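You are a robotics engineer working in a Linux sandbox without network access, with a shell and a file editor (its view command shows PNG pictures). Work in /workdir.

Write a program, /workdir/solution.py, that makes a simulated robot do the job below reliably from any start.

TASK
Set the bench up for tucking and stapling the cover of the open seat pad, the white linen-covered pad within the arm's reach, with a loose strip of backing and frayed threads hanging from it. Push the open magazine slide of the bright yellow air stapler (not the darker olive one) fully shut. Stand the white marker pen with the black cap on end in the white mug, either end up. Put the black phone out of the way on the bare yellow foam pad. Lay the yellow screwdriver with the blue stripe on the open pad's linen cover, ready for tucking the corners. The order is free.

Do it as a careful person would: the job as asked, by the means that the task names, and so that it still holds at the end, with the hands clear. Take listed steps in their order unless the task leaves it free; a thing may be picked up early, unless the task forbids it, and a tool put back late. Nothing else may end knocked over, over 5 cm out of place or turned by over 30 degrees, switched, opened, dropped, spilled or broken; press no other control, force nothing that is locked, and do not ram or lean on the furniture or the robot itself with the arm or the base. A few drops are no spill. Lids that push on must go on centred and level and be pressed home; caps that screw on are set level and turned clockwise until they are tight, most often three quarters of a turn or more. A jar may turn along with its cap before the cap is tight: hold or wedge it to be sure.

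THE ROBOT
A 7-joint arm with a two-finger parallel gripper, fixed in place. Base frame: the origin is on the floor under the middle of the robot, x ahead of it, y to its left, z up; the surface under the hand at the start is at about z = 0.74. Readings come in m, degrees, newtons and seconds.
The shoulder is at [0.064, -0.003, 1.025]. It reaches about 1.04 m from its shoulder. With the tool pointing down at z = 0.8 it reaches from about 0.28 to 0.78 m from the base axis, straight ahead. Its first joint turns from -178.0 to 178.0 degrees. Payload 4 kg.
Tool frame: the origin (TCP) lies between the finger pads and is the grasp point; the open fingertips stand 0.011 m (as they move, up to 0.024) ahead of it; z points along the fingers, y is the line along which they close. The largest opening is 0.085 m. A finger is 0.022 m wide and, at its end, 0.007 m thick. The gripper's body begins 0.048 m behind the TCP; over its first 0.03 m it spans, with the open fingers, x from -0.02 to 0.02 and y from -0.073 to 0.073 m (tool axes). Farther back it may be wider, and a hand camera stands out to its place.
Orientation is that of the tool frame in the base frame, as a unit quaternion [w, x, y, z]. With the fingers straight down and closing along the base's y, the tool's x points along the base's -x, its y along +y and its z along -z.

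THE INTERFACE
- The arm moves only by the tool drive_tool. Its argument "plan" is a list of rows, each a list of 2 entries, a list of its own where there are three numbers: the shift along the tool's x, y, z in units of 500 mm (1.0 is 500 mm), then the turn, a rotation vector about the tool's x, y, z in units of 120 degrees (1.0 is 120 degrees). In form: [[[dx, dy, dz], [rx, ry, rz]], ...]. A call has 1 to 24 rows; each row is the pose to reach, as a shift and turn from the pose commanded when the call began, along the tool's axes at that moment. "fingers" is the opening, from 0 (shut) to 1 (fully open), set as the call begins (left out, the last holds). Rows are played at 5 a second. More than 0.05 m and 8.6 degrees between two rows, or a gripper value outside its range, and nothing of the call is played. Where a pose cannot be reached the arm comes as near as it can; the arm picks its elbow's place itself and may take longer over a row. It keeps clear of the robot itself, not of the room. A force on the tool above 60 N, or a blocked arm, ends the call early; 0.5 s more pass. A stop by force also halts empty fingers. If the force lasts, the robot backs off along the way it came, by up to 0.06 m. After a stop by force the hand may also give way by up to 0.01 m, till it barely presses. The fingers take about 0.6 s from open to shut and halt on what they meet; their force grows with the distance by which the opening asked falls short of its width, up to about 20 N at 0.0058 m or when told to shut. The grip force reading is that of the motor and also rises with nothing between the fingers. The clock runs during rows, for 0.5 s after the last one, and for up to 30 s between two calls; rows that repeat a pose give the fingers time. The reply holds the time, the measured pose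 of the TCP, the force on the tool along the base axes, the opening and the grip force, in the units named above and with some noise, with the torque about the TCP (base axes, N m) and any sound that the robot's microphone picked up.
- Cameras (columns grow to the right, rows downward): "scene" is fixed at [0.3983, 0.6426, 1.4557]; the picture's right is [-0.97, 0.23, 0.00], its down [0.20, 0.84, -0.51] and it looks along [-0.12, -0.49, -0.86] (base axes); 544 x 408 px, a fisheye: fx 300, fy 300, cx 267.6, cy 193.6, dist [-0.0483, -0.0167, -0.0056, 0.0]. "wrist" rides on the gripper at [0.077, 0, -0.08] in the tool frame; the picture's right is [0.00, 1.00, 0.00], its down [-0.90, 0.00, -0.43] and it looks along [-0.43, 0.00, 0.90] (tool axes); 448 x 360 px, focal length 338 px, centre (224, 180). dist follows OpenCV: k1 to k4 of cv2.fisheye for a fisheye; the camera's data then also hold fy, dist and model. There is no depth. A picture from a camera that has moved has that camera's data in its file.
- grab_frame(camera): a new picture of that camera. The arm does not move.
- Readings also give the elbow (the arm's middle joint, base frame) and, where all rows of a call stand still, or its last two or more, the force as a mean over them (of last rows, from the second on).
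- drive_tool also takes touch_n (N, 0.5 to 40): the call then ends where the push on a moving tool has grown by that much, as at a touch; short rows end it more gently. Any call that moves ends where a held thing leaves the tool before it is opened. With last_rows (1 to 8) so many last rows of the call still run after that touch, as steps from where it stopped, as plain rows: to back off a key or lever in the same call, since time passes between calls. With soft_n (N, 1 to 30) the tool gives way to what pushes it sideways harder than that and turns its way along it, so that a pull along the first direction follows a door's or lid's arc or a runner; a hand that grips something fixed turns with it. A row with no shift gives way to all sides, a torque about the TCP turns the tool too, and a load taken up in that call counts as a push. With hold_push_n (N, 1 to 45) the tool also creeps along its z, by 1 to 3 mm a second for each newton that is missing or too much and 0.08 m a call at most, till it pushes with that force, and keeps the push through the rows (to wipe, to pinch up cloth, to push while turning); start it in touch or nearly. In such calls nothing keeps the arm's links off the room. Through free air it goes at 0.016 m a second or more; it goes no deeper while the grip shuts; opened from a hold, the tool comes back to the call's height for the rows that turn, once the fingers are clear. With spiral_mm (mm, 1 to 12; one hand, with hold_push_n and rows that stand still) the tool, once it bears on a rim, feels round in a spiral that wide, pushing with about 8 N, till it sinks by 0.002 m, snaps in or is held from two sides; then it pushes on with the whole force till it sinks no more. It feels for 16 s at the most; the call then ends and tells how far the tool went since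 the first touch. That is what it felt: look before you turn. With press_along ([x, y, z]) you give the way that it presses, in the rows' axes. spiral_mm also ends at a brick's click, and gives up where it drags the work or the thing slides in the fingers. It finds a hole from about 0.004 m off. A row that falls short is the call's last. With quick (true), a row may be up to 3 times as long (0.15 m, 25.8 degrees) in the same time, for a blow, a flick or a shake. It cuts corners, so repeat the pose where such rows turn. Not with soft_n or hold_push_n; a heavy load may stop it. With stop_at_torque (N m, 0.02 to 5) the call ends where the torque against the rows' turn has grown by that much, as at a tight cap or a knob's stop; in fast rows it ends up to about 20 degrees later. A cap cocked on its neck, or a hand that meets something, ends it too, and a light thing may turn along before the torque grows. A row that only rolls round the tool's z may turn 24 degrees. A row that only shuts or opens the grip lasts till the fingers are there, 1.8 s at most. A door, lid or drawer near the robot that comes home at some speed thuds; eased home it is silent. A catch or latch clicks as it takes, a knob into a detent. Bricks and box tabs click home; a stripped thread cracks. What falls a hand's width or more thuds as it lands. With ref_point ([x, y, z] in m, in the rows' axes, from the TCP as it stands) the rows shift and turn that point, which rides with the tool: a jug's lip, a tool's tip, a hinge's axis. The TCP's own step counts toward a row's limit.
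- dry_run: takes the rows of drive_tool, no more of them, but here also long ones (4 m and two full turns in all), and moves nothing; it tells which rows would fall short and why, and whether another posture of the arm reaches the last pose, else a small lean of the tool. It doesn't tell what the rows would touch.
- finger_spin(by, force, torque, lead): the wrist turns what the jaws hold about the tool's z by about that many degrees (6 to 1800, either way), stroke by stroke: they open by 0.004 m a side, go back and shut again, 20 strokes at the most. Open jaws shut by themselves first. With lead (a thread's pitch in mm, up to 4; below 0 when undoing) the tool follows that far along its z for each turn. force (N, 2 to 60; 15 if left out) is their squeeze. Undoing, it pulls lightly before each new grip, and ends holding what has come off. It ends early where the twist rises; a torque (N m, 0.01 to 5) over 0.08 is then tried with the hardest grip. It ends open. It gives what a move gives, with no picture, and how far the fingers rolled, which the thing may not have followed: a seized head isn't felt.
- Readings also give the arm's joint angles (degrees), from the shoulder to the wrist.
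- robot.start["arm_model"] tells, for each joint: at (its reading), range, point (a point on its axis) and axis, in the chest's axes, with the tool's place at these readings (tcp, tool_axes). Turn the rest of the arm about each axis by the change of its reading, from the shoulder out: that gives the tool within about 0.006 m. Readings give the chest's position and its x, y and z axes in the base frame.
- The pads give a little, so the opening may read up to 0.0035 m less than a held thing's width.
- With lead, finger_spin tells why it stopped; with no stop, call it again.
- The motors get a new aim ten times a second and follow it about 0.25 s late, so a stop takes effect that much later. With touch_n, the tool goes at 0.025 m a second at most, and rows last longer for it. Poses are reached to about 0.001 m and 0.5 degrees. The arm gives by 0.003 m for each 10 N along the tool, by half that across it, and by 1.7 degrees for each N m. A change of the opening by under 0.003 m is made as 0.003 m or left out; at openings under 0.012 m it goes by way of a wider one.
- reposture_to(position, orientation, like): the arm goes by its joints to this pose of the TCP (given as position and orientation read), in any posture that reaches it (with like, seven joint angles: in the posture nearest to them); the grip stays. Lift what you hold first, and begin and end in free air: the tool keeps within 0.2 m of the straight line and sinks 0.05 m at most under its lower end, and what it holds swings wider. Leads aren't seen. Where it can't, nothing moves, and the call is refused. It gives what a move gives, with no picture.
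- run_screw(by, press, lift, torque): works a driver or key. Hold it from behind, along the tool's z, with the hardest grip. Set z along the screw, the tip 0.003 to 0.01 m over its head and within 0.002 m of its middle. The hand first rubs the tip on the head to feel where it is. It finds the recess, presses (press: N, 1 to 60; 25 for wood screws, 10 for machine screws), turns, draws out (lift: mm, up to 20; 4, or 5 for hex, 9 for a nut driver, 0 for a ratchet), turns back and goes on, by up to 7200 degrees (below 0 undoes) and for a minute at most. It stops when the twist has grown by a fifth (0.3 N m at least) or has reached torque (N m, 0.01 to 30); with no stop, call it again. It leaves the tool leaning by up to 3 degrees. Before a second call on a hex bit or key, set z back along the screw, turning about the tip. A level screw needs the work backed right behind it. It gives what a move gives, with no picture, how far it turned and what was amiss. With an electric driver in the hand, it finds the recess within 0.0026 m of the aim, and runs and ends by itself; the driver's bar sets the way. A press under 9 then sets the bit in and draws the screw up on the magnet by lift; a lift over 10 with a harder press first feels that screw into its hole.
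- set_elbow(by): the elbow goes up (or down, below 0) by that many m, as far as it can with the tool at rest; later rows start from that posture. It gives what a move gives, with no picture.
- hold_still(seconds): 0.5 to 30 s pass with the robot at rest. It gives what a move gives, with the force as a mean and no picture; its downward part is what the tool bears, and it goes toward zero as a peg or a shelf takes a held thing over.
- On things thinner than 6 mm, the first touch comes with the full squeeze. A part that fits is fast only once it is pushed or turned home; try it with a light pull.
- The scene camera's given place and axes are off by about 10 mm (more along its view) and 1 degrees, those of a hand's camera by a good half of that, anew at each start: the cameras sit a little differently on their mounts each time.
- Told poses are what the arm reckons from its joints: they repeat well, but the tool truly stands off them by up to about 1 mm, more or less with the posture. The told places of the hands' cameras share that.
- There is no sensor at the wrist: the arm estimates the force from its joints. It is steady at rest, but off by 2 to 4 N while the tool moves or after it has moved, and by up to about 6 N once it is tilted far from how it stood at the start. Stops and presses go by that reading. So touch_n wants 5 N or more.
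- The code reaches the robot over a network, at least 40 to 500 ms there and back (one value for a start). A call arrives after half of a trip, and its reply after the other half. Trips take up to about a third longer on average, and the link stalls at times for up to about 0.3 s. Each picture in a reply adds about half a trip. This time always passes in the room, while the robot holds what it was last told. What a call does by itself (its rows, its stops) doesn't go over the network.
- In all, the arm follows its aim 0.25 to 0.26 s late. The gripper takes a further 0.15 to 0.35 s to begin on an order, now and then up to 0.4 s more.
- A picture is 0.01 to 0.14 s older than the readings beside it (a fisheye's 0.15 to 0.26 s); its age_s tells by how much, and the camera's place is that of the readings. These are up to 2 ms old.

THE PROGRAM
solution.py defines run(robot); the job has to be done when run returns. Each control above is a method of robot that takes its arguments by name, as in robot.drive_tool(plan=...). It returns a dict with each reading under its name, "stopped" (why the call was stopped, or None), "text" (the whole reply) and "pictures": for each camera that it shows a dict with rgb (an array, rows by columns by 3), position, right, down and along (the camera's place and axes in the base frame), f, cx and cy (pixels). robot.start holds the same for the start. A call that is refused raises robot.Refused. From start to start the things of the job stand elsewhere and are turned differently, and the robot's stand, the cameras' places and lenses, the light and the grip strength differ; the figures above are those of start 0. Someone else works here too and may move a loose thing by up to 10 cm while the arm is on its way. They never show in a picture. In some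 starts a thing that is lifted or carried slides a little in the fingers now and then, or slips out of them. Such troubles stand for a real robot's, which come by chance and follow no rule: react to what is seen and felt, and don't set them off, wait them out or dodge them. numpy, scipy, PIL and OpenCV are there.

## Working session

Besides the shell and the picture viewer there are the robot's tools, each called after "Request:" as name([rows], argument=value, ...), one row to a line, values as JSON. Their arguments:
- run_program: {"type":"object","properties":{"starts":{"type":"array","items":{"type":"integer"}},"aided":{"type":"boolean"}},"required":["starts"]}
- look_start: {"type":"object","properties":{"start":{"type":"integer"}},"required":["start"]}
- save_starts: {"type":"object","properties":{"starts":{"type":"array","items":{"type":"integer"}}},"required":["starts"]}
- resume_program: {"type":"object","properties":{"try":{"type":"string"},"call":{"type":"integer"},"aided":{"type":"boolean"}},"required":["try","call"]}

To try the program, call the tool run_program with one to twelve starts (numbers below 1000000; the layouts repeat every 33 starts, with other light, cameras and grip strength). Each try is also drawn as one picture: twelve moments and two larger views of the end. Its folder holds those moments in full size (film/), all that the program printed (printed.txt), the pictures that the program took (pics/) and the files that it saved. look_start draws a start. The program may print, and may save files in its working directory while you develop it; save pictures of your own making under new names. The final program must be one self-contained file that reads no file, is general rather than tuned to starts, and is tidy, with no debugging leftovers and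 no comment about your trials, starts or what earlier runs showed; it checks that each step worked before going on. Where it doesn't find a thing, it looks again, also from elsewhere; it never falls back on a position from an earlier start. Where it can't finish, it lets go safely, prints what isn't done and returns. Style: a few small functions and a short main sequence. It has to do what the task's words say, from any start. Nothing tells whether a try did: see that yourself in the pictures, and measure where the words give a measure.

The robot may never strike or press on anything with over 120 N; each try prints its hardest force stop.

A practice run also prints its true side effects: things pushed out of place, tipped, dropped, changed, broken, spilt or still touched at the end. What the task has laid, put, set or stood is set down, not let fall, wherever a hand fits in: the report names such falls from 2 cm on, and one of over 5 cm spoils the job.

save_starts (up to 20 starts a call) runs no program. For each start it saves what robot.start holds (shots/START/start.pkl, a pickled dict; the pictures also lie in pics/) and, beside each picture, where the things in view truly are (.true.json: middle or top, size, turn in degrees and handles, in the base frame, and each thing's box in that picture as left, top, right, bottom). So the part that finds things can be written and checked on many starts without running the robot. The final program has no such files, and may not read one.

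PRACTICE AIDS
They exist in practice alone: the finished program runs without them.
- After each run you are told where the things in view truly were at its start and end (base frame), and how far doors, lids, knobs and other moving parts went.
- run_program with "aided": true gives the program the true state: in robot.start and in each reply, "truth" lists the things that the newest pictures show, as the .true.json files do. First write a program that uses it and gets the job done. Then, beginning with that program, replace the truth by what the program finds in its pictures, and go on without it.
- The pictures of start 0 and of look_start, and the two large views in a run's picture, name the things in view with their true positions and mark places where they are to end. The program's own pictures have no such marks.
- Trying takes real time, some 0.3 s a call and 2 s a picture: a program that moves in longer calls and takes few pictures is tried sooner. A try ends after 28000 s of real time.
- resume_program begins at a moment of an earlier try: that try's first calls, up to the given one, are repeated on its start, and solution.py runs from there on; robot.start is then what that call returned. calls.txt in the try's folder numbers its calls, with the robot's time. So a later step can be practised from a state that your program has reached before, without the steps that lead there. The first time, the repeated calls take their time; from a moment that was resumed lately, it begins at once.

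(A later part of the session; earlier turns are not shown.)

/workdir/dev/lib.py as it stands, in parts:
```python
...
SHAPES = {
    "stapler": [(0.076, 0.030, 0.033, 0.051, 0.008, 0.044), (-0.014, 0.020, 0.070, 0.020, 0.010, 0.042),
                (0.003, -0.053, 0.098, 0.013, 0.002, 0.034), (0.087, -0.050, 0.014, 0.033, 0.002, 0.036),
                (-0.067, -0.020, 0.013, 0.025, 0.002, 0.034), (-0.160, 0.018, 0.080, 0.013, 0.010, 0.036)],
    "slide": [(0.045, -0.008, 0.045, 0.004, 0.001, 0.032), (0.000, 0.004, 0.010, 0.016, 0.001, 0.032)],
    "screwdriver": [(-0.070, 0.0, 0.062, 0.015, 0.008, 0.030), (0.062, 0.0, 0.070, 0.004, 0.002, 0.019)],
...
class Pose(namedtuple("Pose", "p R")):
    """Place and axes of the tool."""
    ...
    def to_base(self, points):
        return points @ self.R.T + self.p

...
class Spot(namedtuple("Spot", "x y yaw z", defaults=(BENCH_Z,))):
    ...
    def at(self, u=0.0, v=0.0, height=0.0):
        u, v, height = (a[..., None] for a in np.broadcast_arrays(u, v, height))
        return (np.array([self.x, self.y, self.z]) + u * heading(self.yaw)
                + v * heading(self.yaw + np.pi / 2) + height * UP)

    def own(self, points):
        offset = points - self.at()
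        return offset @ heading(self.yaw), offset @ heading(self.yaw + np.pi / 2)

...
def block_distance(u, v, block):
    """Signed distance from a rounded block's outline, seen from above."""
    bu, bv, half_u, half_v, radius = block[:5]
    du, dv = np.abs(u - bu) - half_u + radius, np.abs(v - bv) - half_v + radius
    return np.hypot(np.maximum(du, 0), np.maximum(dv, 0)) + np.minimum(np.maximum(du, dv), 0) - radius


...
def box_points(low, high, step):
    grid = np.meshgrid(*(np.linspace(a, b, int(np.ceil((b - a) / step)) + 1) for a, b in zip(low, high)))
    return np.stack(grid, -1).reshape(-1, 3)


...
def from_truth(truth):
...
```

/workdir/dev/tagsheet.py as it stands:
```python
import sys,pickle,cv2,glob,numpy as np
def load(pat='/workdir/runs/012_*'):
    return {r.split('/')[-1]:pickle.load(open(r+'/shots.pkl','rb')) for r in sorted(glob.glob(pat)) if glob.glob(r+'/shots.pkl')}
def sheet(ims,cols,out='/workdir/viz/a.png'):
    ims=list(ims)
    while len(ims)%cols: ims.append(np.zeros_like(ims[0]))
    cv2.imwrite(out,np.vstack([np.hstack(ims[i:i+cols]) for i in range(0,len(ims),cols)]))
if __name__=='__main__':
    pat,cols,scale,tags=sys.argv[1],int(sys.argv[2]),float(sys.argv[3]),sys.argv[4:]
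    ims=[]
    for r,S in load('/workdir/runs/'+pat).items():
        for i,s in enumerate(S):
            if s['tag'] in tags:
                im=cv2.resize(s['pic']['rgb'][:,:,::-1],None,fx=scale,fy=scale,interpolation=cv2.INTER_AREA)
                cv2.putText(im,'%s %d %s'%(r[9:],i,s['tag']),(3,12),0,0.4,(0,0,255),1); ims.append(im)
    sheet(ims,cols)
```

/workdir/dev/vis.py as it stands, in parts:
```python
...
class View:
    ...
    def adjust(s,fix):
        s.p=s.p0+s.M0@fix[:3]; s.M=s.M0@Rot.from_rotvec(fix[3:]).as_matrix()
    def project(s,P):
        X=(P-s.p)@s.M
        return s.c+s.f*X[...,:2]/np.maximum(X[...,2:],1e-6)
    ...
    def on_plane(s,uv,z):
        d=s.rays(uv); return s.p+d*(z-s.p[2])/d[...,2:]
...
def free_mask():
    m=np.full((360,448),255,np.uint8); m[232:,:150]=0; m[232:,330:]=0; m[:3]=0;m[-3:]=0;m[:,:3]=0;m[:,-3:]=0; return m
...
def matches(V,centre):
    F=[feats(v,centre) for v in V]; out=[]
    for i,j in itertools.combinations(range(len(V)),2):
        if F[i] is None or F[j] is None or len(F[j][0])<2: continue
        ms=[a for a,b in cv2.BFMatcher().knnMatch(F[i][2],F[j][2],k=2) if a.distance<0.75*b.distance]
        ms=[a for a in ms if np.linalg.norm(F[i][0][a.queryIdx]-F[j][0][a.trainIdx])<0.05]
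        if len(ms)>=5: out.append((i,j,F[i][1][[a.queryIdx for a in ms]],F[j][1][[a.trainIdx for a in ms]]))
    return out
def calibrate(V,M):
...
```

View /workdir/viz/a.png

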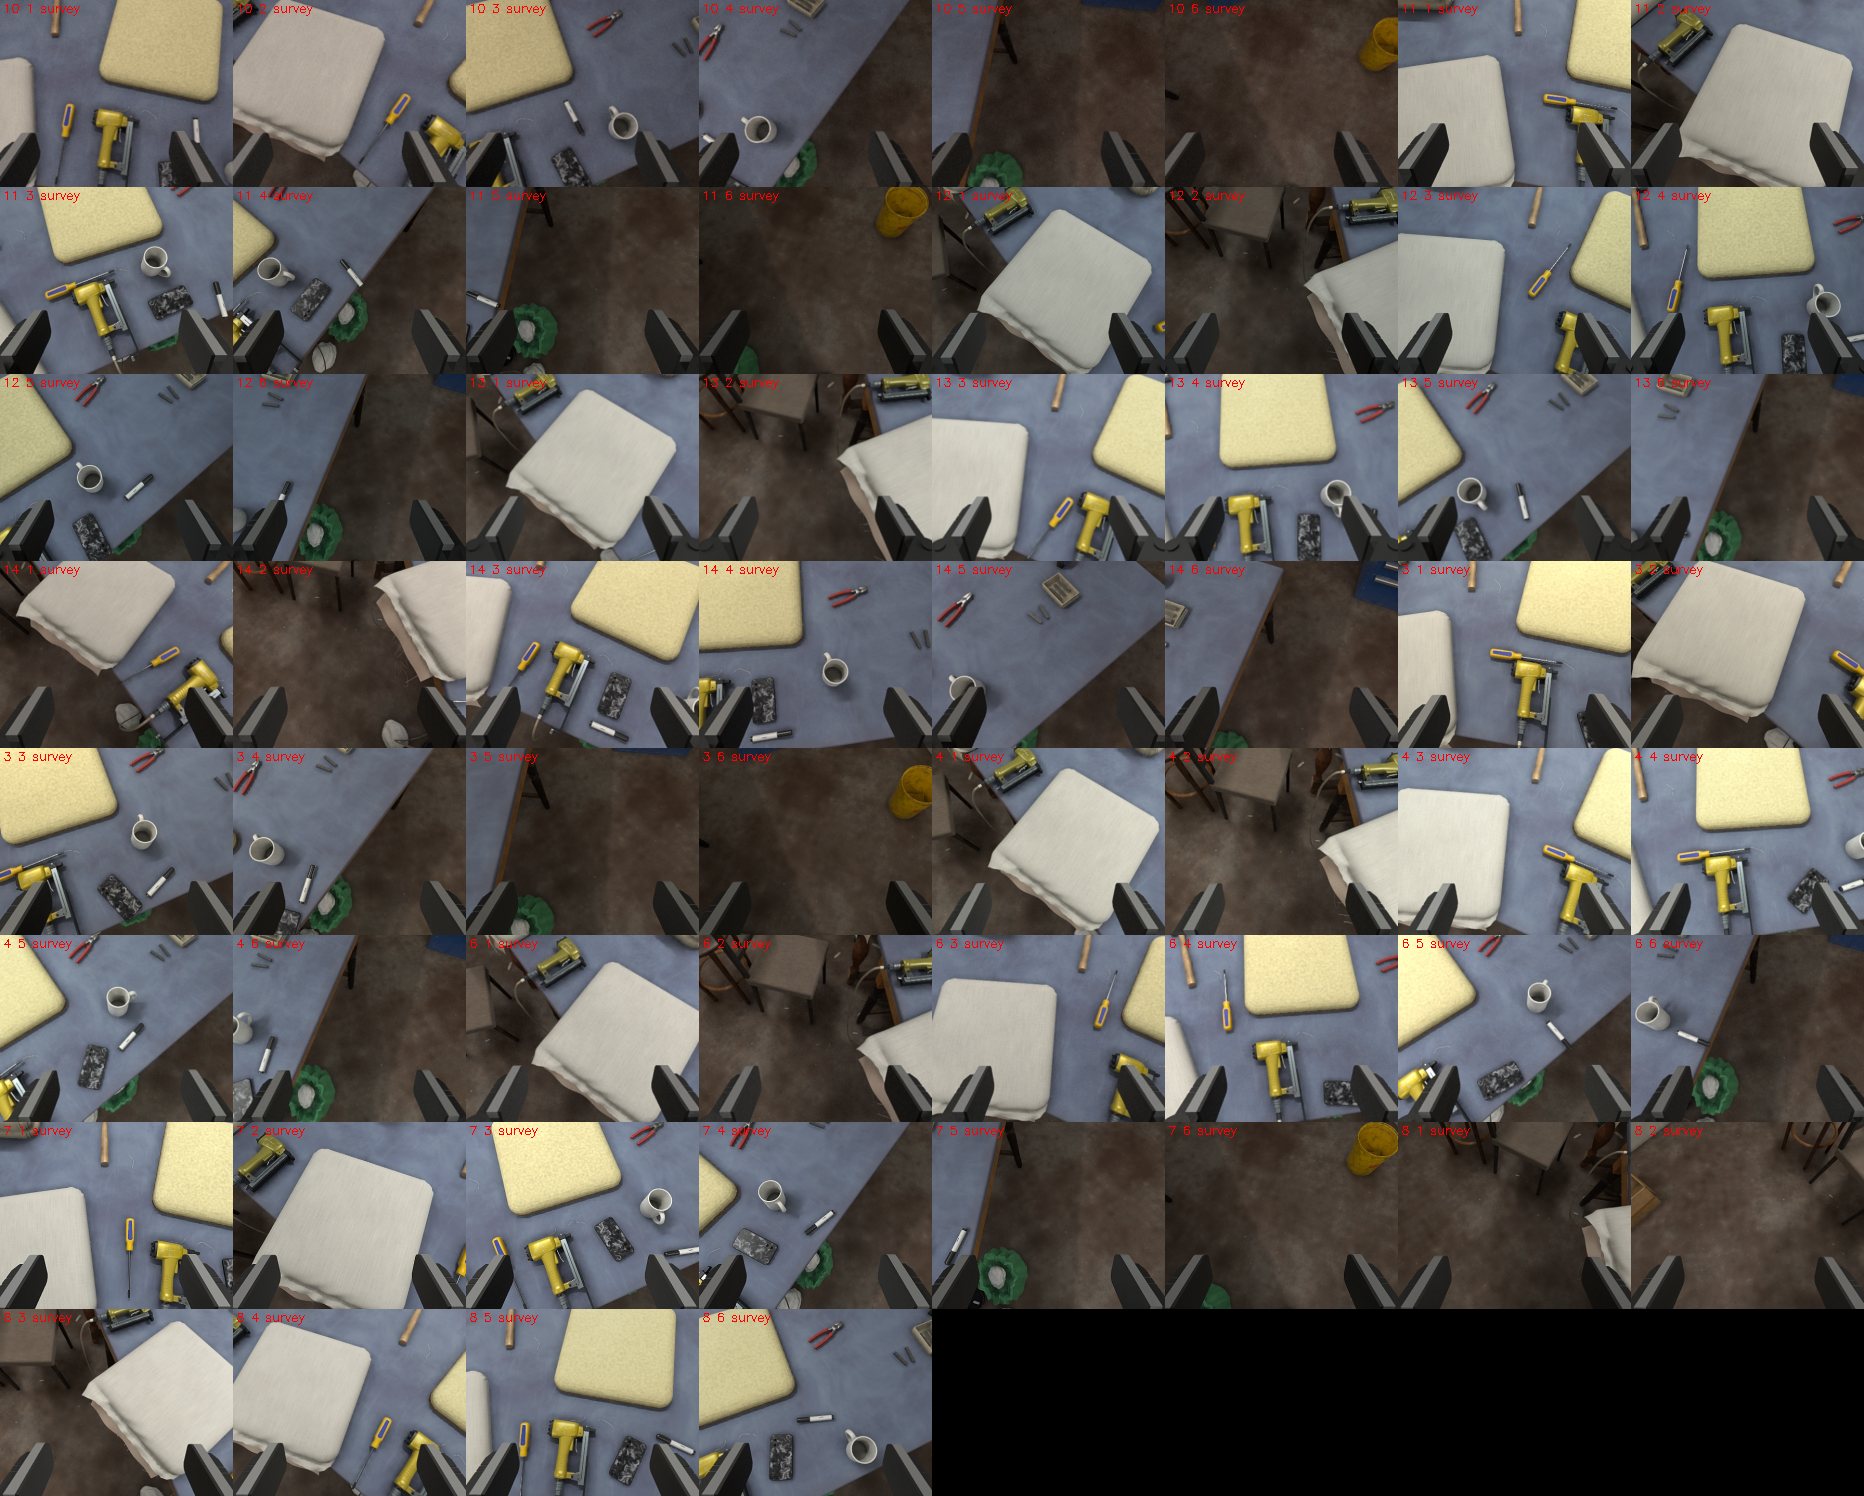

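```bash
cd /workdir && cat > dev/calibtest.py <<'E'
import sys,time; sys.path.insert(0,'/workdir/dev')
from lib import *
import vis, tagsheet
R=tagsheet.load()
def planar(V,M,spot):
    P=[]
    for i,j,a,b in M:
        u,v=spot.own(V[i].on_plane(a,0.75)); k=block_distance(u,v,SHAPES['phone'][0])<-0.004
        P.append((i,j,a[k],b[k]))
    def res(x):
        for v in V: v.adjust(x)
        return np.r_[np.concatenate([(V[i].on_plane(a,.75)-V[j].on_plane(b,.75))[:,:2].ravel()*1000 for i,j,a,b in P]),x/np.array([.006]*3+[.012]*3)*0.3]
    x=np.zeros(6)
    for sc in (6,2,0.5): x=least_squares(res,x,loss='cauchy',f_scale=sc,x_scale=0.01).x
    return x,res(x)[:-6]
out={}
for r,S in R.items():
    C=[s for s in S if s['tag']=='calib']; V=[vis.View(s['pic']) for s in C]; ph=from_truth(C[0]['truth'])['phone']
    t=time.time(); M=vis.matches(V,ph.at()[:2]); x,e=vis.calibrate(V,M); t=time.time()-t
    y,f=planar(V,M,ph)
    sc=np.array([1000]*3+[57.3]*3)
    print(r,len(C),'epi',(x*sc).round(2),len(e),np.median(abs(e)).round(2),'| plane',(y*sc).round(2),len(f)//2,np.median(abs(f)).round(2),(abs(f)<1).mean().round(2),'%.1fs'%t)
    out[r]=y
import pickle; pickle.dump(out,open('/tmp/fix.pkl','wb'))
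E
python dev/calibtest.py
```

```text
012_start10 4 epi [ 8.99 -2.29  2.28 -0.64  0.03 -0.29] 798 0.16 | plane [ 8.46 -2.34  5.22 -0.64  0.11 -0.61] 699 0.2 0.95 0.7s
012_start11 4 epi [ 2.75  4.86 -0.54  0.13 -0.44  0.73] 1021 0.13 | plane [ 3.17  2.86 11.5  -0.22 -0.55  2.5 ] 930 0.22 0.97 0.4s
012_start12 4 epi [ 0.64 -1.42 -1.89 -0.83  0.11 -0.22] 937 0.09 | plane [ 0.99 -0.94 -5.82 -0.75  0.05  0.57] 855 0.11 0.98 0.4s
012_start13 4 epi [  0.31   5.12 -12.64   0.12  -0.35   0.1 ] 907 0.09 | plane [-0.82  0.64  6.12 -0.65 -0.12 -1.32] 802 0.23 0.96 0.4s
012_start14 4 epi [-3.34  1.16  1.32 -0.26  0.61 -0.37] 976 0.1 | plane [-3.02 -0.23 10.8  -0.49  0.57  0.38] 854 0.18 0.98 0.4s
012_start3 4 epi [-2.07  1.33  4.31  0.53 -0.08  0.76] 1025 0.12 | plane [-2.11  0.18  9.32  0.32 -0.06  0.12] 916 0.17 0.97 0.5s
012_start4 4 epi [-3.96 -5.77 -6.08 -0.06  0.57 -1.34] 922 0.14 | plane [-3.23 -8.26 12.37 -0.57  0.5  -0.03] 819 0.27 0.96 0.5s
012_start6 4 epi [-3.55 -2.22  4.05  0.03 -0.18 -1.26] 898 0.21 | plane [-5.05 -0.36 -3.53  0.32  0.07 -3.03] 839 0.31 0.94 0.5s
012_start7 4 epi [ 2.29  1.97  2.33  0.21  0.22 -4.15] 868 0.27 | plane [ 0.73 -3.26 40.3  -0.79  0.42 -6.89] 753 0.36 0.87 0.5s
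012_start8 4 epi [-2.25 -1.83  1.72  0.14  0.17 -0.63] 1002 0.09 | plane [-2.5  -4.22 10.26 -0.3   0.24 -0.38] 888 0.2 0.98 0.5s
```

```bash
cd /workdir && cat > dev/calibtest2.py <<'E'
import sys,time; sys.path.insert(0,'/workdir/dev')
from lib import *
import vis, tagsheet
R=tagsheet.load()
def rays(v,uv,y):
    n=(uv-v.c-y[2:4]*100)/(v.f*(1+y[0])); n=n*(1+y[1]*(n**2).sum(-1,keepdims=True))
    return np.c_[n,np.ones(len(n))]@v.M.T
def onp(v,uv,y,z=.75):
    d=rays(v,uv,y); return v.p+d*(z-v.p[2])/d[:,2:]
def planar(V,M,spot,free):
    P=[]
    for i,j,a,b in M:
        u,v=spot.own(V[i].on_plane(a,0.75)); k=block_distance(u,v,SHAPES['phone'][0])<-0.004
        P.append((i,j,a[k],b[k]))
    def res(x):
        for v in V: v.adjust(x[:6])
        y=x[6:10]*free[:4]
        return np.r_[np.concatenate([(onp(V[i],a,y,.75+x[10]*free[4])-onp(V[j],b,y,.75+x[10]*free[4]))[:,:2].ravel()*1000 for i,j,a,b in P]),x/np.array([.006]*3+[.012]*3+[.05,.1,.1,.1,.01])*0.3]
    x=np.zeros(11)
    for sc in (6,2,0.5): x=least_squares(res,x,loss='cauchy',f_scale=sc,x_scale=0.01).x
    return x,res(x)[:-11]
np.set_printoptions(linewidth=200,suppress=True)
for r,S in R.items():
    C=[s for s in S if s['tag']=='calib']; V=[vis.View(s['pic']) for s in C]; ph=from_truth(C[0]['truth'])['phone']
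    M=vis.matches(V,ph.at()[:2]); print(r,{k:v for k,v in C[0]['pic'].items() if k not in('rgb','position','right','down','along')})
    for free in ([0,0,0,0,0],[1,0,0,0,0],[1,1,0,0,0],[1,1,1,1,0]):
        y,f=planar(V,M,ph,np.array(free))
        sc=np.array([1000]*3+[57.3]*3+[100,100,100,100,1000])
        print('   ',free,(y*sc).round(2),np.median(abs(f)).round(3))
E
python dev/calibtest2.py
```

```text
012_start10 {'f': 337.6, 'cx': 224.0, 'cy': 180.0, 'age_s': 0.126}
    [0, 0, 0, 0, 0] [ 8.47 -2.53  4.2  -0.67  0.11 -0.64  0.    0.    0.    0.    0.  ] 0.194
    [1, 0, 0, 0, 0] [ 8.59 -2.2   4.23 -0.62  0.07 -0.46  0.76  0.    0.    0.    0.  ] 0.195
    [1, 1, 0, 0, 0] [ 8.59 -2.19  4.33 -0.62  0.07 -0.44  0.74  0.59  0.    0.    0.  ] 0.195
    [1, 1, 1, 1, 0] [ 8.59 -2.31  3.74 -0.46 -0.13 -0.45  0.66 -2.31 -1.25 -1.03  0.  ] 0.193
012_start11 {'f': 337.6, 'cx': 224.0, 'cy': 180.0, 'age_s': 0.026}
    [0, 0, 0, 0, 0] [ 3.25  3.02 11.47 -0.19 -0.57  2.56  0.    0.    0.    0.    0.  ] 0.221
    [1, 0, 0, 0, 0] [ 3.54  4.57  6.05  0.13 -0.62  2.61  6.36  0.    0.    0.    0.  ] 0.194
    [1, 1, 0, 0, 0] [ 3.55  4.6   5.78  0.13 -0.62  2.62  6.46 -0.72  0.    0.    0.  ] 0.191
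    [1, 1, 1, 1, 0] [ 3.2   4.91  7.62 -1.68 -1.3   2.29  6.61 12.28 -4.43 11.95  0.  ] 0.176
012_start12 {'f': 337.6, 'cx': 224.0, 'cy': 180.0, 'age_s': 0.019}
    [0, 0, 0, 0, 0] [ 0.99 -0.97 -5.9  -0.76  0.05  0.61  0.    0.    0.    0.    0.  ] 0.113
    [1, 0, 0, 0, 0] [ 0.75 -1.22 -3.51 -0.81  0.1   0.42 -1.93  0.    0.    0.    0.  ] 0.108
    [1, 1, 0, 0, 0] [ 0.75 -1.23 -3.85 -0.81  0.1   0.42 -1.9  -1.68  0.    0.    0.  ] 0.109
    [1, 1, 1, 1, 0] [ 0.7  -1.3  -3.73 -0.67  0.13  0.38 -2.13 -1.58  0.13 -0.89  0.  ] 0.107
012_start13 {'f': 337.6, 'cx': 224.0, 'cy': 180.0, 'age_s': 0.041}
    [0, 0, 0, 0, 0] [-0.84  0.69  6.   -0.64 -0.11 -1.31  0.    0.    0.    0.    0.  ] 0.233
    [1, 0, 0, 0, 0] [ 0.41  2.9  -7.79 -0.16 -0.34 -0.64 12.66  0.    0.    0.    0.  ] 0.149
    [1, 1, 0, 0, 0] [ 0.34  2.92 -6.04 -0.16 -0.33 -0.68 12.34 10.68  0.    0.    0.  ] 0.144
    [1, 1, 1, 1, 0] [ 0.67  3.35 -7.44 -1.46 -1.36 -0.46 14.18  7.98 -6.62  9.35  0.  ] 0.134
012_start14 {'f': 337.6, 'cx': 224.0, 'cy': 180.0, 'age_s': 0.02}
    [0, 0, 0, 0, 0] [-3.06 -0.18 10.8  -0.49  0.58  0.34  0.    0.    0.    0.    0.  ] 0.179
    [1, 0, 0, 0, 0] [-2.49  0.78  5.58 -0.29  0.45  0.34  5.68  0.    0.    0.    0.  ] 0.138
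    [1, 1, 0, 0, 0] [-2.44  0.83  9.41 -0.28  0.45  0.35  5.37 20.35  0.    0.    0.  ] 0.132
    [1, 1, 1, 1, 0] [-2.4   1.09  8.94 -1.27 -0.01  0.41  5.77 18.97 -2.78  6.49  0.  ] 0.131
012_start3 {'f': 337.6, 'cx': 224.0, 'cy': 180.0, 'age_s': 0.038}
    [0, 0, 0, 0, 0] [-2.12  0.22  9.53  0.33 -0.06  0.18  0.    0.    0.    0.    0.  ] 0.172
    [1, 0, 0, 0, 0] [-2.01  0.96  5.62  0.45 -0.08  0.38  3.23  0.    0.    0.    0.  ] 0.152
    [1, 1, 0, 0, 0] [-2.04  0.96  6.01  0.45 -0.07  0.34  3.17  1.86  0.    0.    0.  ] 0.15
    [1, 1, 1, 1, 0] [ -1.52   1.61   1.95  -0.68  -0.5    0.83   5.96 -10.59  -2.11   7.83   0.  ] 0.135
012_start4 {'f': 337.6, 'cx': 224.0, 'cy': 180.0, 'age_s': 0.05}
    [0, 0, 0, 0, 0] [-3.15 -8.32 12.69 -0.58  0.49  0.06  0.    0.    0.    0.    0.  ] 0.263
    [1, 0, 0, 0, 0] [-2.3  -5.55 -1.83 -0.11  0.3  -0.32 11.34  0.    0.    0.    0.  ] 0.172
    [1, 1, 0, 0, 0] [-2.6  -5.    3.42 -0.02  0.35 -0.77 11.44 37.23  0.    0.    0.  ] 0.158
    [1, 1, 1, 1, 0] [-2.55 -4.68  9.   -1.67  0.23 -0.77 11.21 80.65 -0.83 11.    0.  ] 0.143
012_start6 {'f': 337.6, 'cx': 224.0, 'cy': 180.0, 'age_s': 0.098}
    [0, 0, 0, 0, 0] [-4.97 -0.33 -2.71  0.33  0.06 -3.09  0.    0.    0.    0.    0.  ] 0.306
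    [1, 0, 0, 0, 0] [-5.15  0.17 -6.09  0.41  0.1  -3.29  1.8   0.    0.    0.    0.  ] 0.301
    [1, 1, 0, 0, 0] [-5.64  1.7  -4.08  0.64  0.22 -5.08  6.15 68.    0.    0.    0.  ] 0.272
    [1, 1, 1, 1, 0] [ -5.85   1.26 -13.51  -0.77   1.32  -4.75   5.88 -22.56   6.48   8.65   0.  ] 0.254
012_start7 {'f': 337.6, 'cx': 224.0, 'cy': 180.0, 'age_s': 0.129}
    [0, 0, 0, 0, 0] [ 0.93 -3.5  39.24 -0.84  0.38 -6.49  0.    0.    0.    0.    0.  ] 0.368
    [1, 0, 0, 0, 0] [-0.42  0.   16.29 -0.14  0.57 -7.05 23.11  0.    0.    0.    0.  ] 0.241
    [1, 1, 0, 0, 0] [-0.34  0.1  20.51 -0.12  0.56 -6.78 23.3  59.53  0.    0.    0.  ] 0.22
    [1, 1, 1, 1, 0] [  0.16   0.13   8.51  -6.13  -5.04  -6.43  29.25  11.66 -44.39  43.67   0.  ] 0.181
012_start8 {'f': 337.6, 'cx': 224.0, 'cy': 180.0, 'age_s': 0.024}
    [0, 0, 0, 0, 0] [-2.47 -4.3  10.52 -0.32  0.24 -0.3   0.    0.    0.    0.    0.  ] 0.196
    [1, 0, 0, 0, 0] [-1.47 -2.43  3.91  0.    0.05 -0.17  8.39  0.    0.    0.    0.  ] 0.126
    [1, 1, 0, 0, 0] [-1.54 -2.29  6.59  0.02  0.06 -0.35  8.35 16.62  0.    0.    0.  ] 0.12
    [1, 1, 1, 1, 0] [-1.31 -1.97  6.61 -0.83 -0.96 -0.07  8.83 16.22 -6.36  5.84  0.  ] 0.113
```

```bash
cd /workdir && python - <<'E'
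import sys; sys.path.insert(0,'/workdir/dev')
from lib import *
import tagsheet
R=tagsheet.load()
np.set_printoptions(linewidth=200,suppress=True)
for r in ['012_start7','012_start6','012_start12']:
    for s in R[r]:
        if s['tag']=='calib':
            P=Pose(*s['pose']); pic=s['pic']
            cam=P.to_base(np.array([.077,0,-.08])); al=P.R@np.array([-.43,0,.903]); al/=np.linalg.norm(al)
            print(r,((np.array(pic['position'])-cam)*1000).round(1),(np.cross(al,pic['along'])*57.3).round(2),(np.cross(P.R[:,1],pic['right'])*57.3).round(2),pic['age_s'],np.round(pic['along'],2),np.round(pic['right'],2))
E
grep -B2 -A1 calib runs/012_start7/log.txt; sed -n 1,12p runs/012_start7/calls.txt | cut -c1-200
```

```text
012_start7 [ 0.   0.2 -0. ] [-0.04  0.12  0.05] [-0.03  0.08  0.14] 0.129 [-0.13  0.32 -0.94] [-0.93 -0.38  0.  ]
012_start7 [-0.3  0.3 -0.6] [-0.02 -0.09 -0.  ] [ 0.02 -0.01 -0.11] 0.12 [ 0.25 -0.06 -0.97] [-0.23 -0.97 -0.  ]
012_start7 [-0.5  0.5 -0.3] [-0.05 -0.18  0.04] [-0.11 -0.09  0.05] 0.119 [-0.2  -0.16 -0.97] [ 0.6 -0.8  0. ]
012_start7 [-0.1 -0.6 -1.1] [-0.01 -0.03  0.01] [ 0.   -0.01  0.08] 0.116 [ 0.01 -0.34 -0.94] [1.   0.04 0.  ]
012_start6 [ 0.4  0.3 -0.7] [ 0.1  -0.09 -0.02] [-0.04 -0.11  0.17] 0.098 [ 0.13  0.32 -0.94] [-0.92  0.38 -0.  ]
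012_start6 [-0.1  0.3 -0.6] [ 0.19 -0.26  0.09] [ 0.17 -0.28  0.08] 0.102 [ 0.14 -0.22 -0.97] [-0.84 -0.53 -0.01]
012_start6 [ 0.1  0.4 -0.2] [-0.06 -0.01  0.02] [ 0.01 -0.    0.27] 0.129 [-0.26  0.03 -0.97] [-0.13 -0.99 -0.  ]
012_start6 [-0.6  0.7 -0.7] [ 0.02 -0.15  0.03] [-0.02 -0.02  0.25] 0.108 [-0.23 -0.25 -0.94] [ 0.74 -0.68  0.  ]
012_start12 [-0.3 -0.1 -0.8] [ 0.16 -0.19 -0.05] [-0.05 -0.14  0.01] 0.019 [ 0.11  0.33 -0.94] [-0.95  0.32 -0.  ]
012_start12 [-1.1  0.5 -0.5] [-0.   -0.06  0.02] [ 0.02 -0.04  0.06] 0.039 [ 0.1  -0.24 -0.97] [-0.93 -0.37 -0.  ]
012_start12 [-0.1  0.  -0.2] [-0.19 -0.01  0.05] [-0.21  0.01 -0.03] 0.018 [-0.26  0.01 -0.97] [-0.06 -1.    0.  ]
012_start12 [-0.7 -0.4  0.1] [ 0.16 -0.11 -0.01] [-0.01 -0.01 -0.09] 0.023 [-0.21 -0.26 -0.94] [ 0.78 -0.62  0.  ]
   t=27.4 [0.676, 0.1014, 0.9799] F [-2.6, 0.7, 1.6] w 0.0853 [13, 46, 2, 48, 4, 84, -80]   
   t=28.4 [0.6761, 0.1013, 0.9259] F [-2.5, 0.3, 1.3] w 0.0853 [13, 48, 2, 55, 4, 76, -80]   
  shot 7 calib
   t=29.6 [0.6761, 0.1013, 0.9797] F [-2.5, 0.1, 0.2] w 0.0853 [13, 46, 2, 48, 4, 84, -79]   
   t=33.2 [0.5721, 0.1502, 0.9802] F [-4.2, 1.4, 1.3] w 0.0853 [31, 19, 0, 112, 60, 32, -93]   
   t=34.0 [0.5725, 0.1507, 0.9573] F [-3.2, 0.6, 1.4] w 0.0853 [33, 21, 2, 114, 66, 29, -100]   
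  shot 8 calib
   t=35.0 [0.5725, 0.1502, 0.9802] F [-2.9, 0.7, -0.4] w 0.0853 [31, 19, 0, 112, 60, 32, -93]   
   t=41.9 [0.6839, 0.1439, 0.9801] F [-4.4, -0.7, -1.4] w 0.0853 [10, 42, -1, 59, -4, 70, 27]   
   t=42.7 [0.6843, 0.144, 0.966] F [-1.5, -0.7, 1.0] w 0.0853 [10, 42, -1, 60, -4, 68, 28]   
  shot 9 calib
   t=43.7 [0.6839, 0.144, 0.9798] F [-1.7, 1.3, 0.7] w 0.0853 [10, 42, -1, 59, -4, 70, 27]   
   t=47.1 [0.6643, 0.1589, 0.9799] F [-2.2, -1.4, 1.1] w 0.0853 [12, 47, 0, 48, -6, 85, 81]   
   t=48.3 [0.664, 0.1587, 0.925] F [-2.1, 0.4, 1.4] w 0.0853 [12, 48, -1, 55, -5, 76, 81]   
  shot 10 calib
   t=49.4 [0.6639, 0.1584, 0.9799] F [-3.3, 1.4, -0.7] w 0.0853 [12, 46, -1, 48, -5, 84, 80]   
1 8.2 s reposture_to
2 8.3 s grab_frame
3 10.5 s reposture_to
4 10.6 s grab_frame
5 14.3 s reposture_to
6 14.4 s grab_frame
7 17.0 s reposture_to
8 17.1 s grab_frame
9 19.4 s reposture_to
10 19.5 s grab_frame
11 22.2 s reposture_to
12 22.3 s grab_frame
```

```bash
cd /workdir && cat > dev/colours.py <<'E'
import sys,time; sys.path.insert(0,'/workdir/dev')
from lib import *
import vis, tagsheet, pickle
R=tagsheet.load('/workdir/runs/012*'); FIX=pickle.load(open('/tmp/fix.pkl','rb'))
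np.set_printoptions(linewidth=200,suppress=True,precision=2)
def bench(rgb):
    p=rgb[::3,::3].reshape(-1,3).astype(float)+1
    k=(p[:,2]>1.08*p[:,0])&(p[:,2]<1.9*p[:,0])&(p[:,2]>1.03*p[:,1])&(p[:,2]<1.5*p[:,1])&(p[:,1]>50)
    return np.median(p[k],0) if k.any() else None,k.mean()
for r,S in R.items():
    B=np.array([np.r_[b,k] for b,k in (bench(s['pic']['rgb']) for s in S) if k>0.1])
    ch=np.log(B[:,[0,2]]/B[:,1:2])
    print(r,len(B),len(S),'G',np.percentile(B[:,1],[0,50,100]),'a',np.percentile(ch[:,0],[0,50,100]),'b',np.percentile(ch[:,1],[0,50,100]))
PARTS={'stapler':{'head':(.06,.095,0,.05,.04),'handle':(-.05,.04,.012,.028,.04),'mag':(-.05,.06,-.054,-.046,.034)},
 'screwdriver':{'blue':(-.115,-.067,-.003,.003,.029),'yel':(-.045,-.03,-.004,.004,.028)},
 'phone':{'ph':(-.06,.06,-.03,.03,.01)},'marker':{'m-':(-.055,-.03,-.003,.003,.017),'m0':(-.01,.01,-.003,.003,.017),'m+':(.03,.055,-.003,.003,.017)},
 'foam':{'foam':(-.18,.18,-.18,.18,.056)},'linen':{'linen':(-.15,.15,-.15,.15,.056)},'mug':{'mugmid':(-.03,.03,-.03,.03,.07)}}
D={}
for r,S in R.items():
    for s in S:
        if not s['tag'].split()[0] in('survey','calib','view','ready','placed'): continue
        b,k=bench(s['pic']['rgb'])
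        if k<0.08: continue
        v=vis.View(s['pic'],FIX[r]*[1,1,0,1,1,0]); th=from_truth(s['truth']); im=s['pic']['rgb'].astype(float)+4; m=vis.free_mask()
        for n,sp in th.items():
            for pn,(u0,u1,v0,v1,h) in PARTS.get(n,{}).items():
                P=sp.at(*box_points((u0,v0,h),(u1,v1,h),max(u1-u0,v1-v0)/10).T); uv=v.project(P).round().astype(int)
                ok=(uv>=0).all(1)&(uv<[448,360]).all(1); uv=uv[ok]; uv=uv[m[uv[:,1],uv[:,0]]>0]
                if len(uv)>5:
                    c=np.log(im[uv[:,1],uv[:,0]]/(b+4)); D.setdefault(pn,[]).append(np.c_[c[:,1],c[:,0]-c[:,1],c[:,2]-c[:,1]])
for k,v in D.items():
    a=np.vstack(v); print('%-7s'%k,len(v),'L',np.percentile(a[:,0],[3,15,50,85,97]),'a',np.percentile(a[:,1],[3,15,50,85,97]),'b',np.percentile(a[:,2],[3,15,50,85,97]))
E
python dev/colours.py
```

```text
012_start10 29 34 G [73. 85. 99.] a [-0.04 -0.02  0.  ] b [0.13 0.14 0.15]
012_start11 35 41 G [ 79.  94. 112.] a [-0.08 -0.07 -0.04] b [0.12 0.13 0.14]
012_start12 30 34 G [ 84.   98.5 111. ] a [-0.11 -0.1  -0.07] b [0.14 0.15 0.17]
012_start13 25 30 G [ 91. 108. 124.] a [-0.08 -0.07 -0.04] b [0.14 0.15 0.16]
012_start14 34 41 G [ 91.  103.5 116. ] a [-0.06 -0.04 -0.01] b [0.12 0.14 0.14]
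012_start3 34 41 G [ 92.  105.5 133. ] a [-0.07 -0.05 -0.03] b [0.1  0.11 0.13]
012_start4 35 41 G [108. 123. 138.] a [-0.08 -0.08 -0.05] b [0.11 0.13 0.14]
012_start6 36 41 G [ 89.  109.5 124. ] a [-0.08 -0.06 -0.04] b [0.13 0.15 0.16]
012_start7 34 41 G [ 99. 113. 135.] a [-0.08 -0.07 -0.04] b [0.14 0.14 0.15]
012_start8 27 36 G [ 91. 108. 128.] a [-0.08 -0.07 -0.03] b [0.12 0.14 0.15]
blue    66 L [-0.57 -0.48 -0.36 -0.21  0.06] a [-0.32 -0.24 -0.14 -0.05  0.17] b [-0.07  0.45  0.56  0.68  0.74]
ph      109 L [-1.19 -0.94 -0.57 -0.03  0.25] a [0.03 0.04 0.06 0.08 0.09] b [-0.17 -0.15 -0.13 -0.11 -0.08]
foam    44 L [0.45 0.55 0.61 0.66 0.71] a [0.08 0.1  0.11 0.12 0.13] b [-0.44 -0.43 -0.42 -0.4  -0.36]
linen   27 L [0.41 0.46 0.5  0.55 0.59] a [0.07 0.08 0.09 0.09 0.1 ] b [-0.22 -0.21 -0.21 -0.2  -0.18]
head    51 L [0.27 0.32 0.44 0.66 0.76] a [0.08 0.13 0.17 0.19 0.2 ] b [-1.55 -1.36 -1.02 -0.66 -0.44]
handle  47 L [0.18 0.27 0.32 0.37 0.46] a [0.16 0.18 0.18 0.19 0.2 ] b [-1.27 -1.19 -1.13 -1.08 -0.88]
mag     57 L [-0.53  0.04  0.19  0.37  0.57] a [-0.05 -0.02 -0.01 -0.    0.01] b [-0.15 -0.14 -0.13 -0.12 -0.1 ]
yel     62 L [0.31 0.41 0.48 0.56 0.64] a [0.19 0.24 0.27 0.28 0.3 ] b [-2.16 -1.88 -1.54 -1.   -0.77]
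m-      76 L [-0.39  0.45  0.63  0.69  0.76] a [0.   0.05 0.07 0.07 0.08] b [-0.19 -0.18 -0.17 -0.16 -0.02]
m0      78 L [-0.99  0.49  0.64  0.7   0.76] a [0.04 0.05 0.06 0.07 0.1 ] b [-0.19 -0.18 -0.17 -0.16 -0.12]
m+      79 L [-1.23 -1.04 -0.84 -0.26  0.3 ] a [0.02 0.05 0.07 0.1  0.12] b [-0.22 -0.18 -0.15 -0.13 -0.06]
mugmid  66 L [-1.23 -0.88 -0.21  0.24  0.63] a [0.05 0.07 0.08 0.1  0.12] b [-0.27 -0.24 -0.21 -0.18 -0.15]
```

```bash
cd /workdir && python dev/tagsheet.py '012_start1[0134]' 5 0.85 'view stapler' 'ready slide' 'ready screwdriver' 'ready phone' 'ready marker'
```

```text
(no output)
```

View /workdir/viz/a.png

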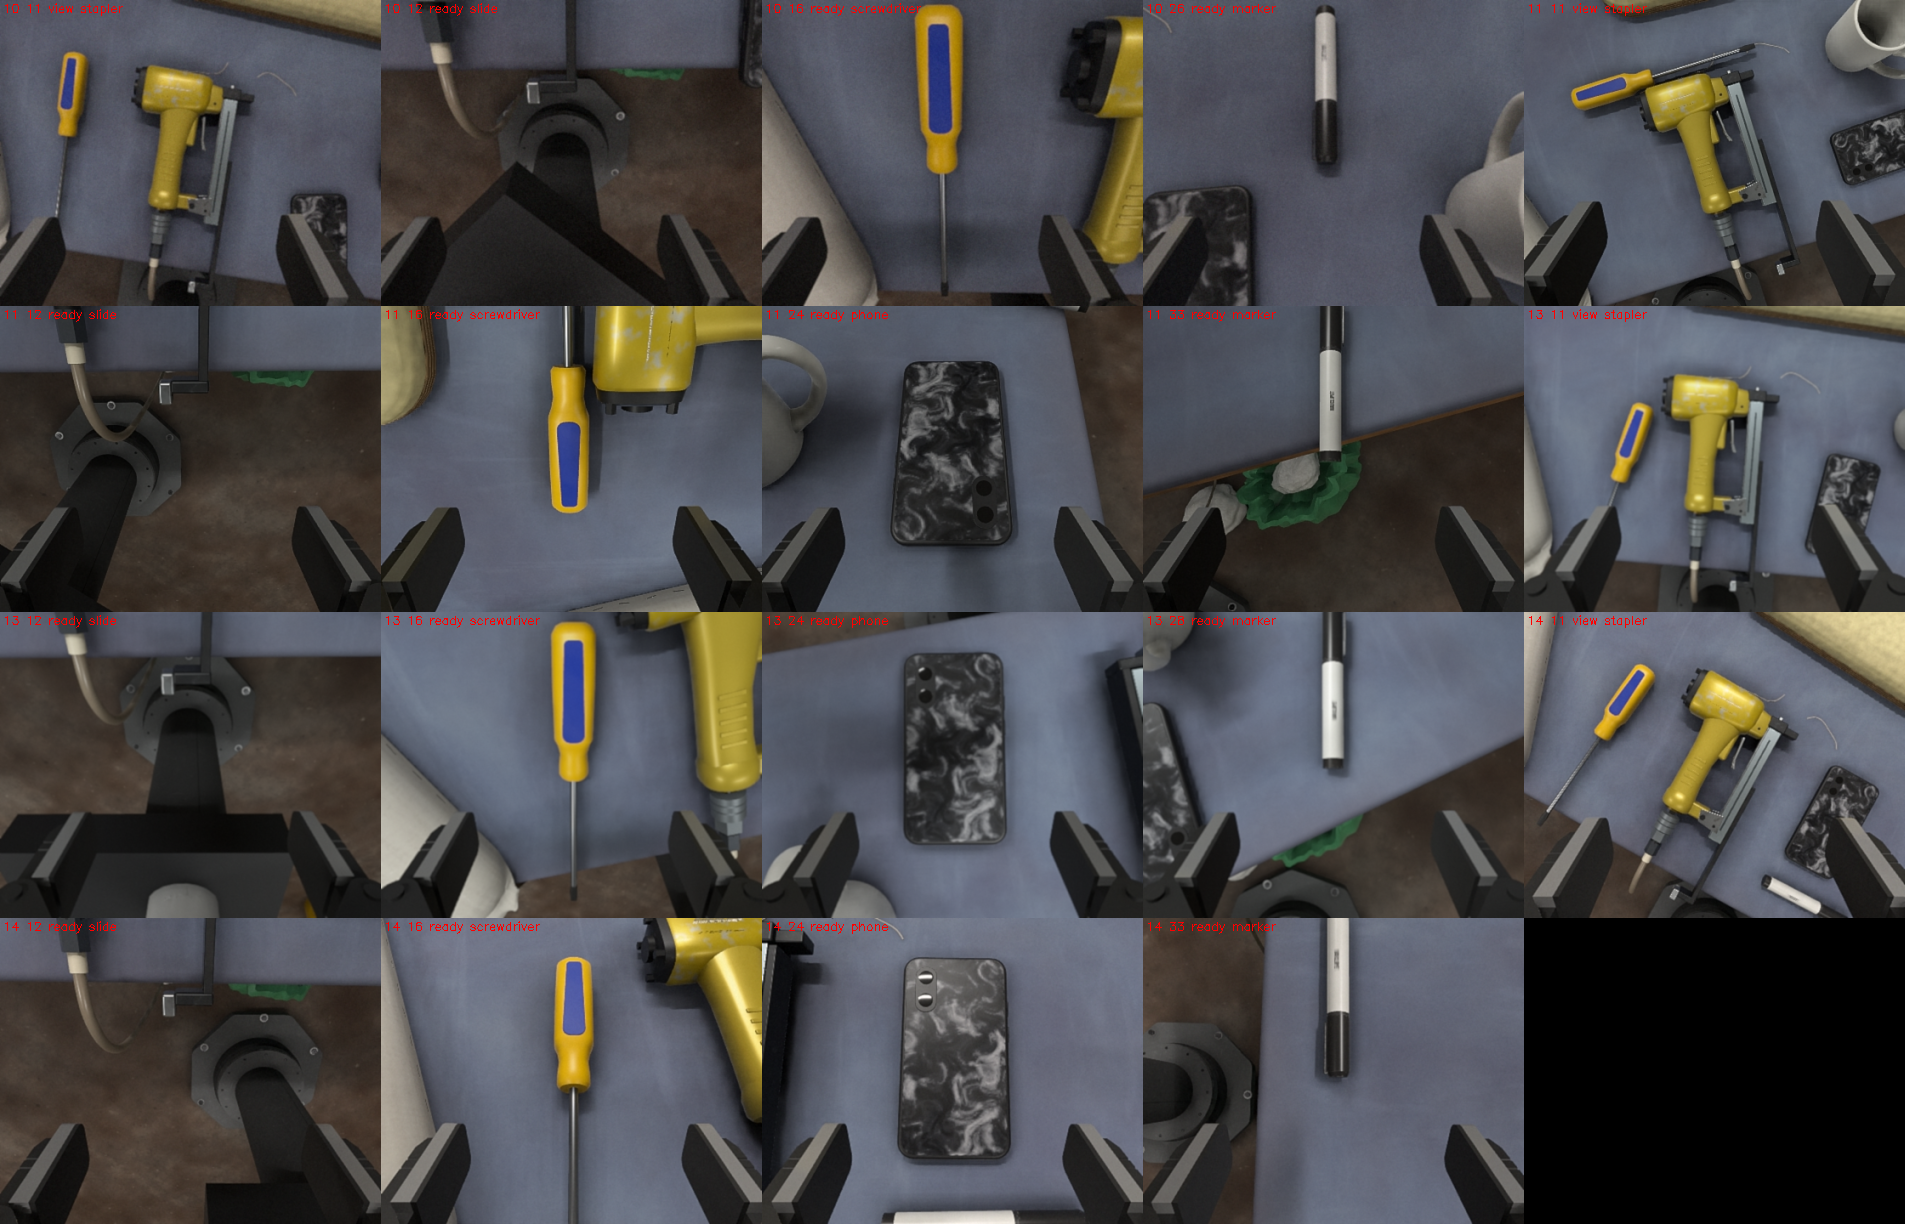

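```bash
cd /workdir && cat > dev/cm.py <<'E'
import sys,time; sys.path.insert(0,'/workdir/dev')
from lib import *
import tagsheet
R=tagsheet.load('/workdir/runs/012*')
def bench(rgb):
    p=rgb[::3,::3].reshape(-1,3).astype(float)+4
    a,b=np.log(p[:,0]/p[:,1]),np.log(p[:,2]/p[:,1])
    k=(b>0.04)&(b<0.35)&(a>-0.25)&(a<0.06)&(p[:,1]>50)
    return np.median(p[k],0)
ims=[]
for r,i in [('10',3),('11',2),('11',33),('14',24),('6',5),('10',25)]:
    rgb=R['012_start'+r][i]['pic']['rgb']; b=bench(rgb)
    t=np.log((cv2.GaussianBlur(rgb.astype(np.float32),(0,0),0.8)+4)/b); L,a,bb=t[...,1],t[...,0]-t[...,1],t[...,2]-t[...,1]
    f=lambda x,lo,hi: cv2.applyColorMap(np.uint8(np.clip((x-lo)/(hi-lo),0,1)*255),cv2.COLORMAP_TURBO)
    ims+=[rgb[:,:,::-1],f(L,-1.2,0.8),f(a,-0.1,0.4),f(bb,-0.5,0.1)]
ims=[cv2.resize(i,None,fx=.85,fy=.85) for i in ims]
tagsheet.sheet(ims,4)
E
python dev/cm.py
```

```text
(no output)
```

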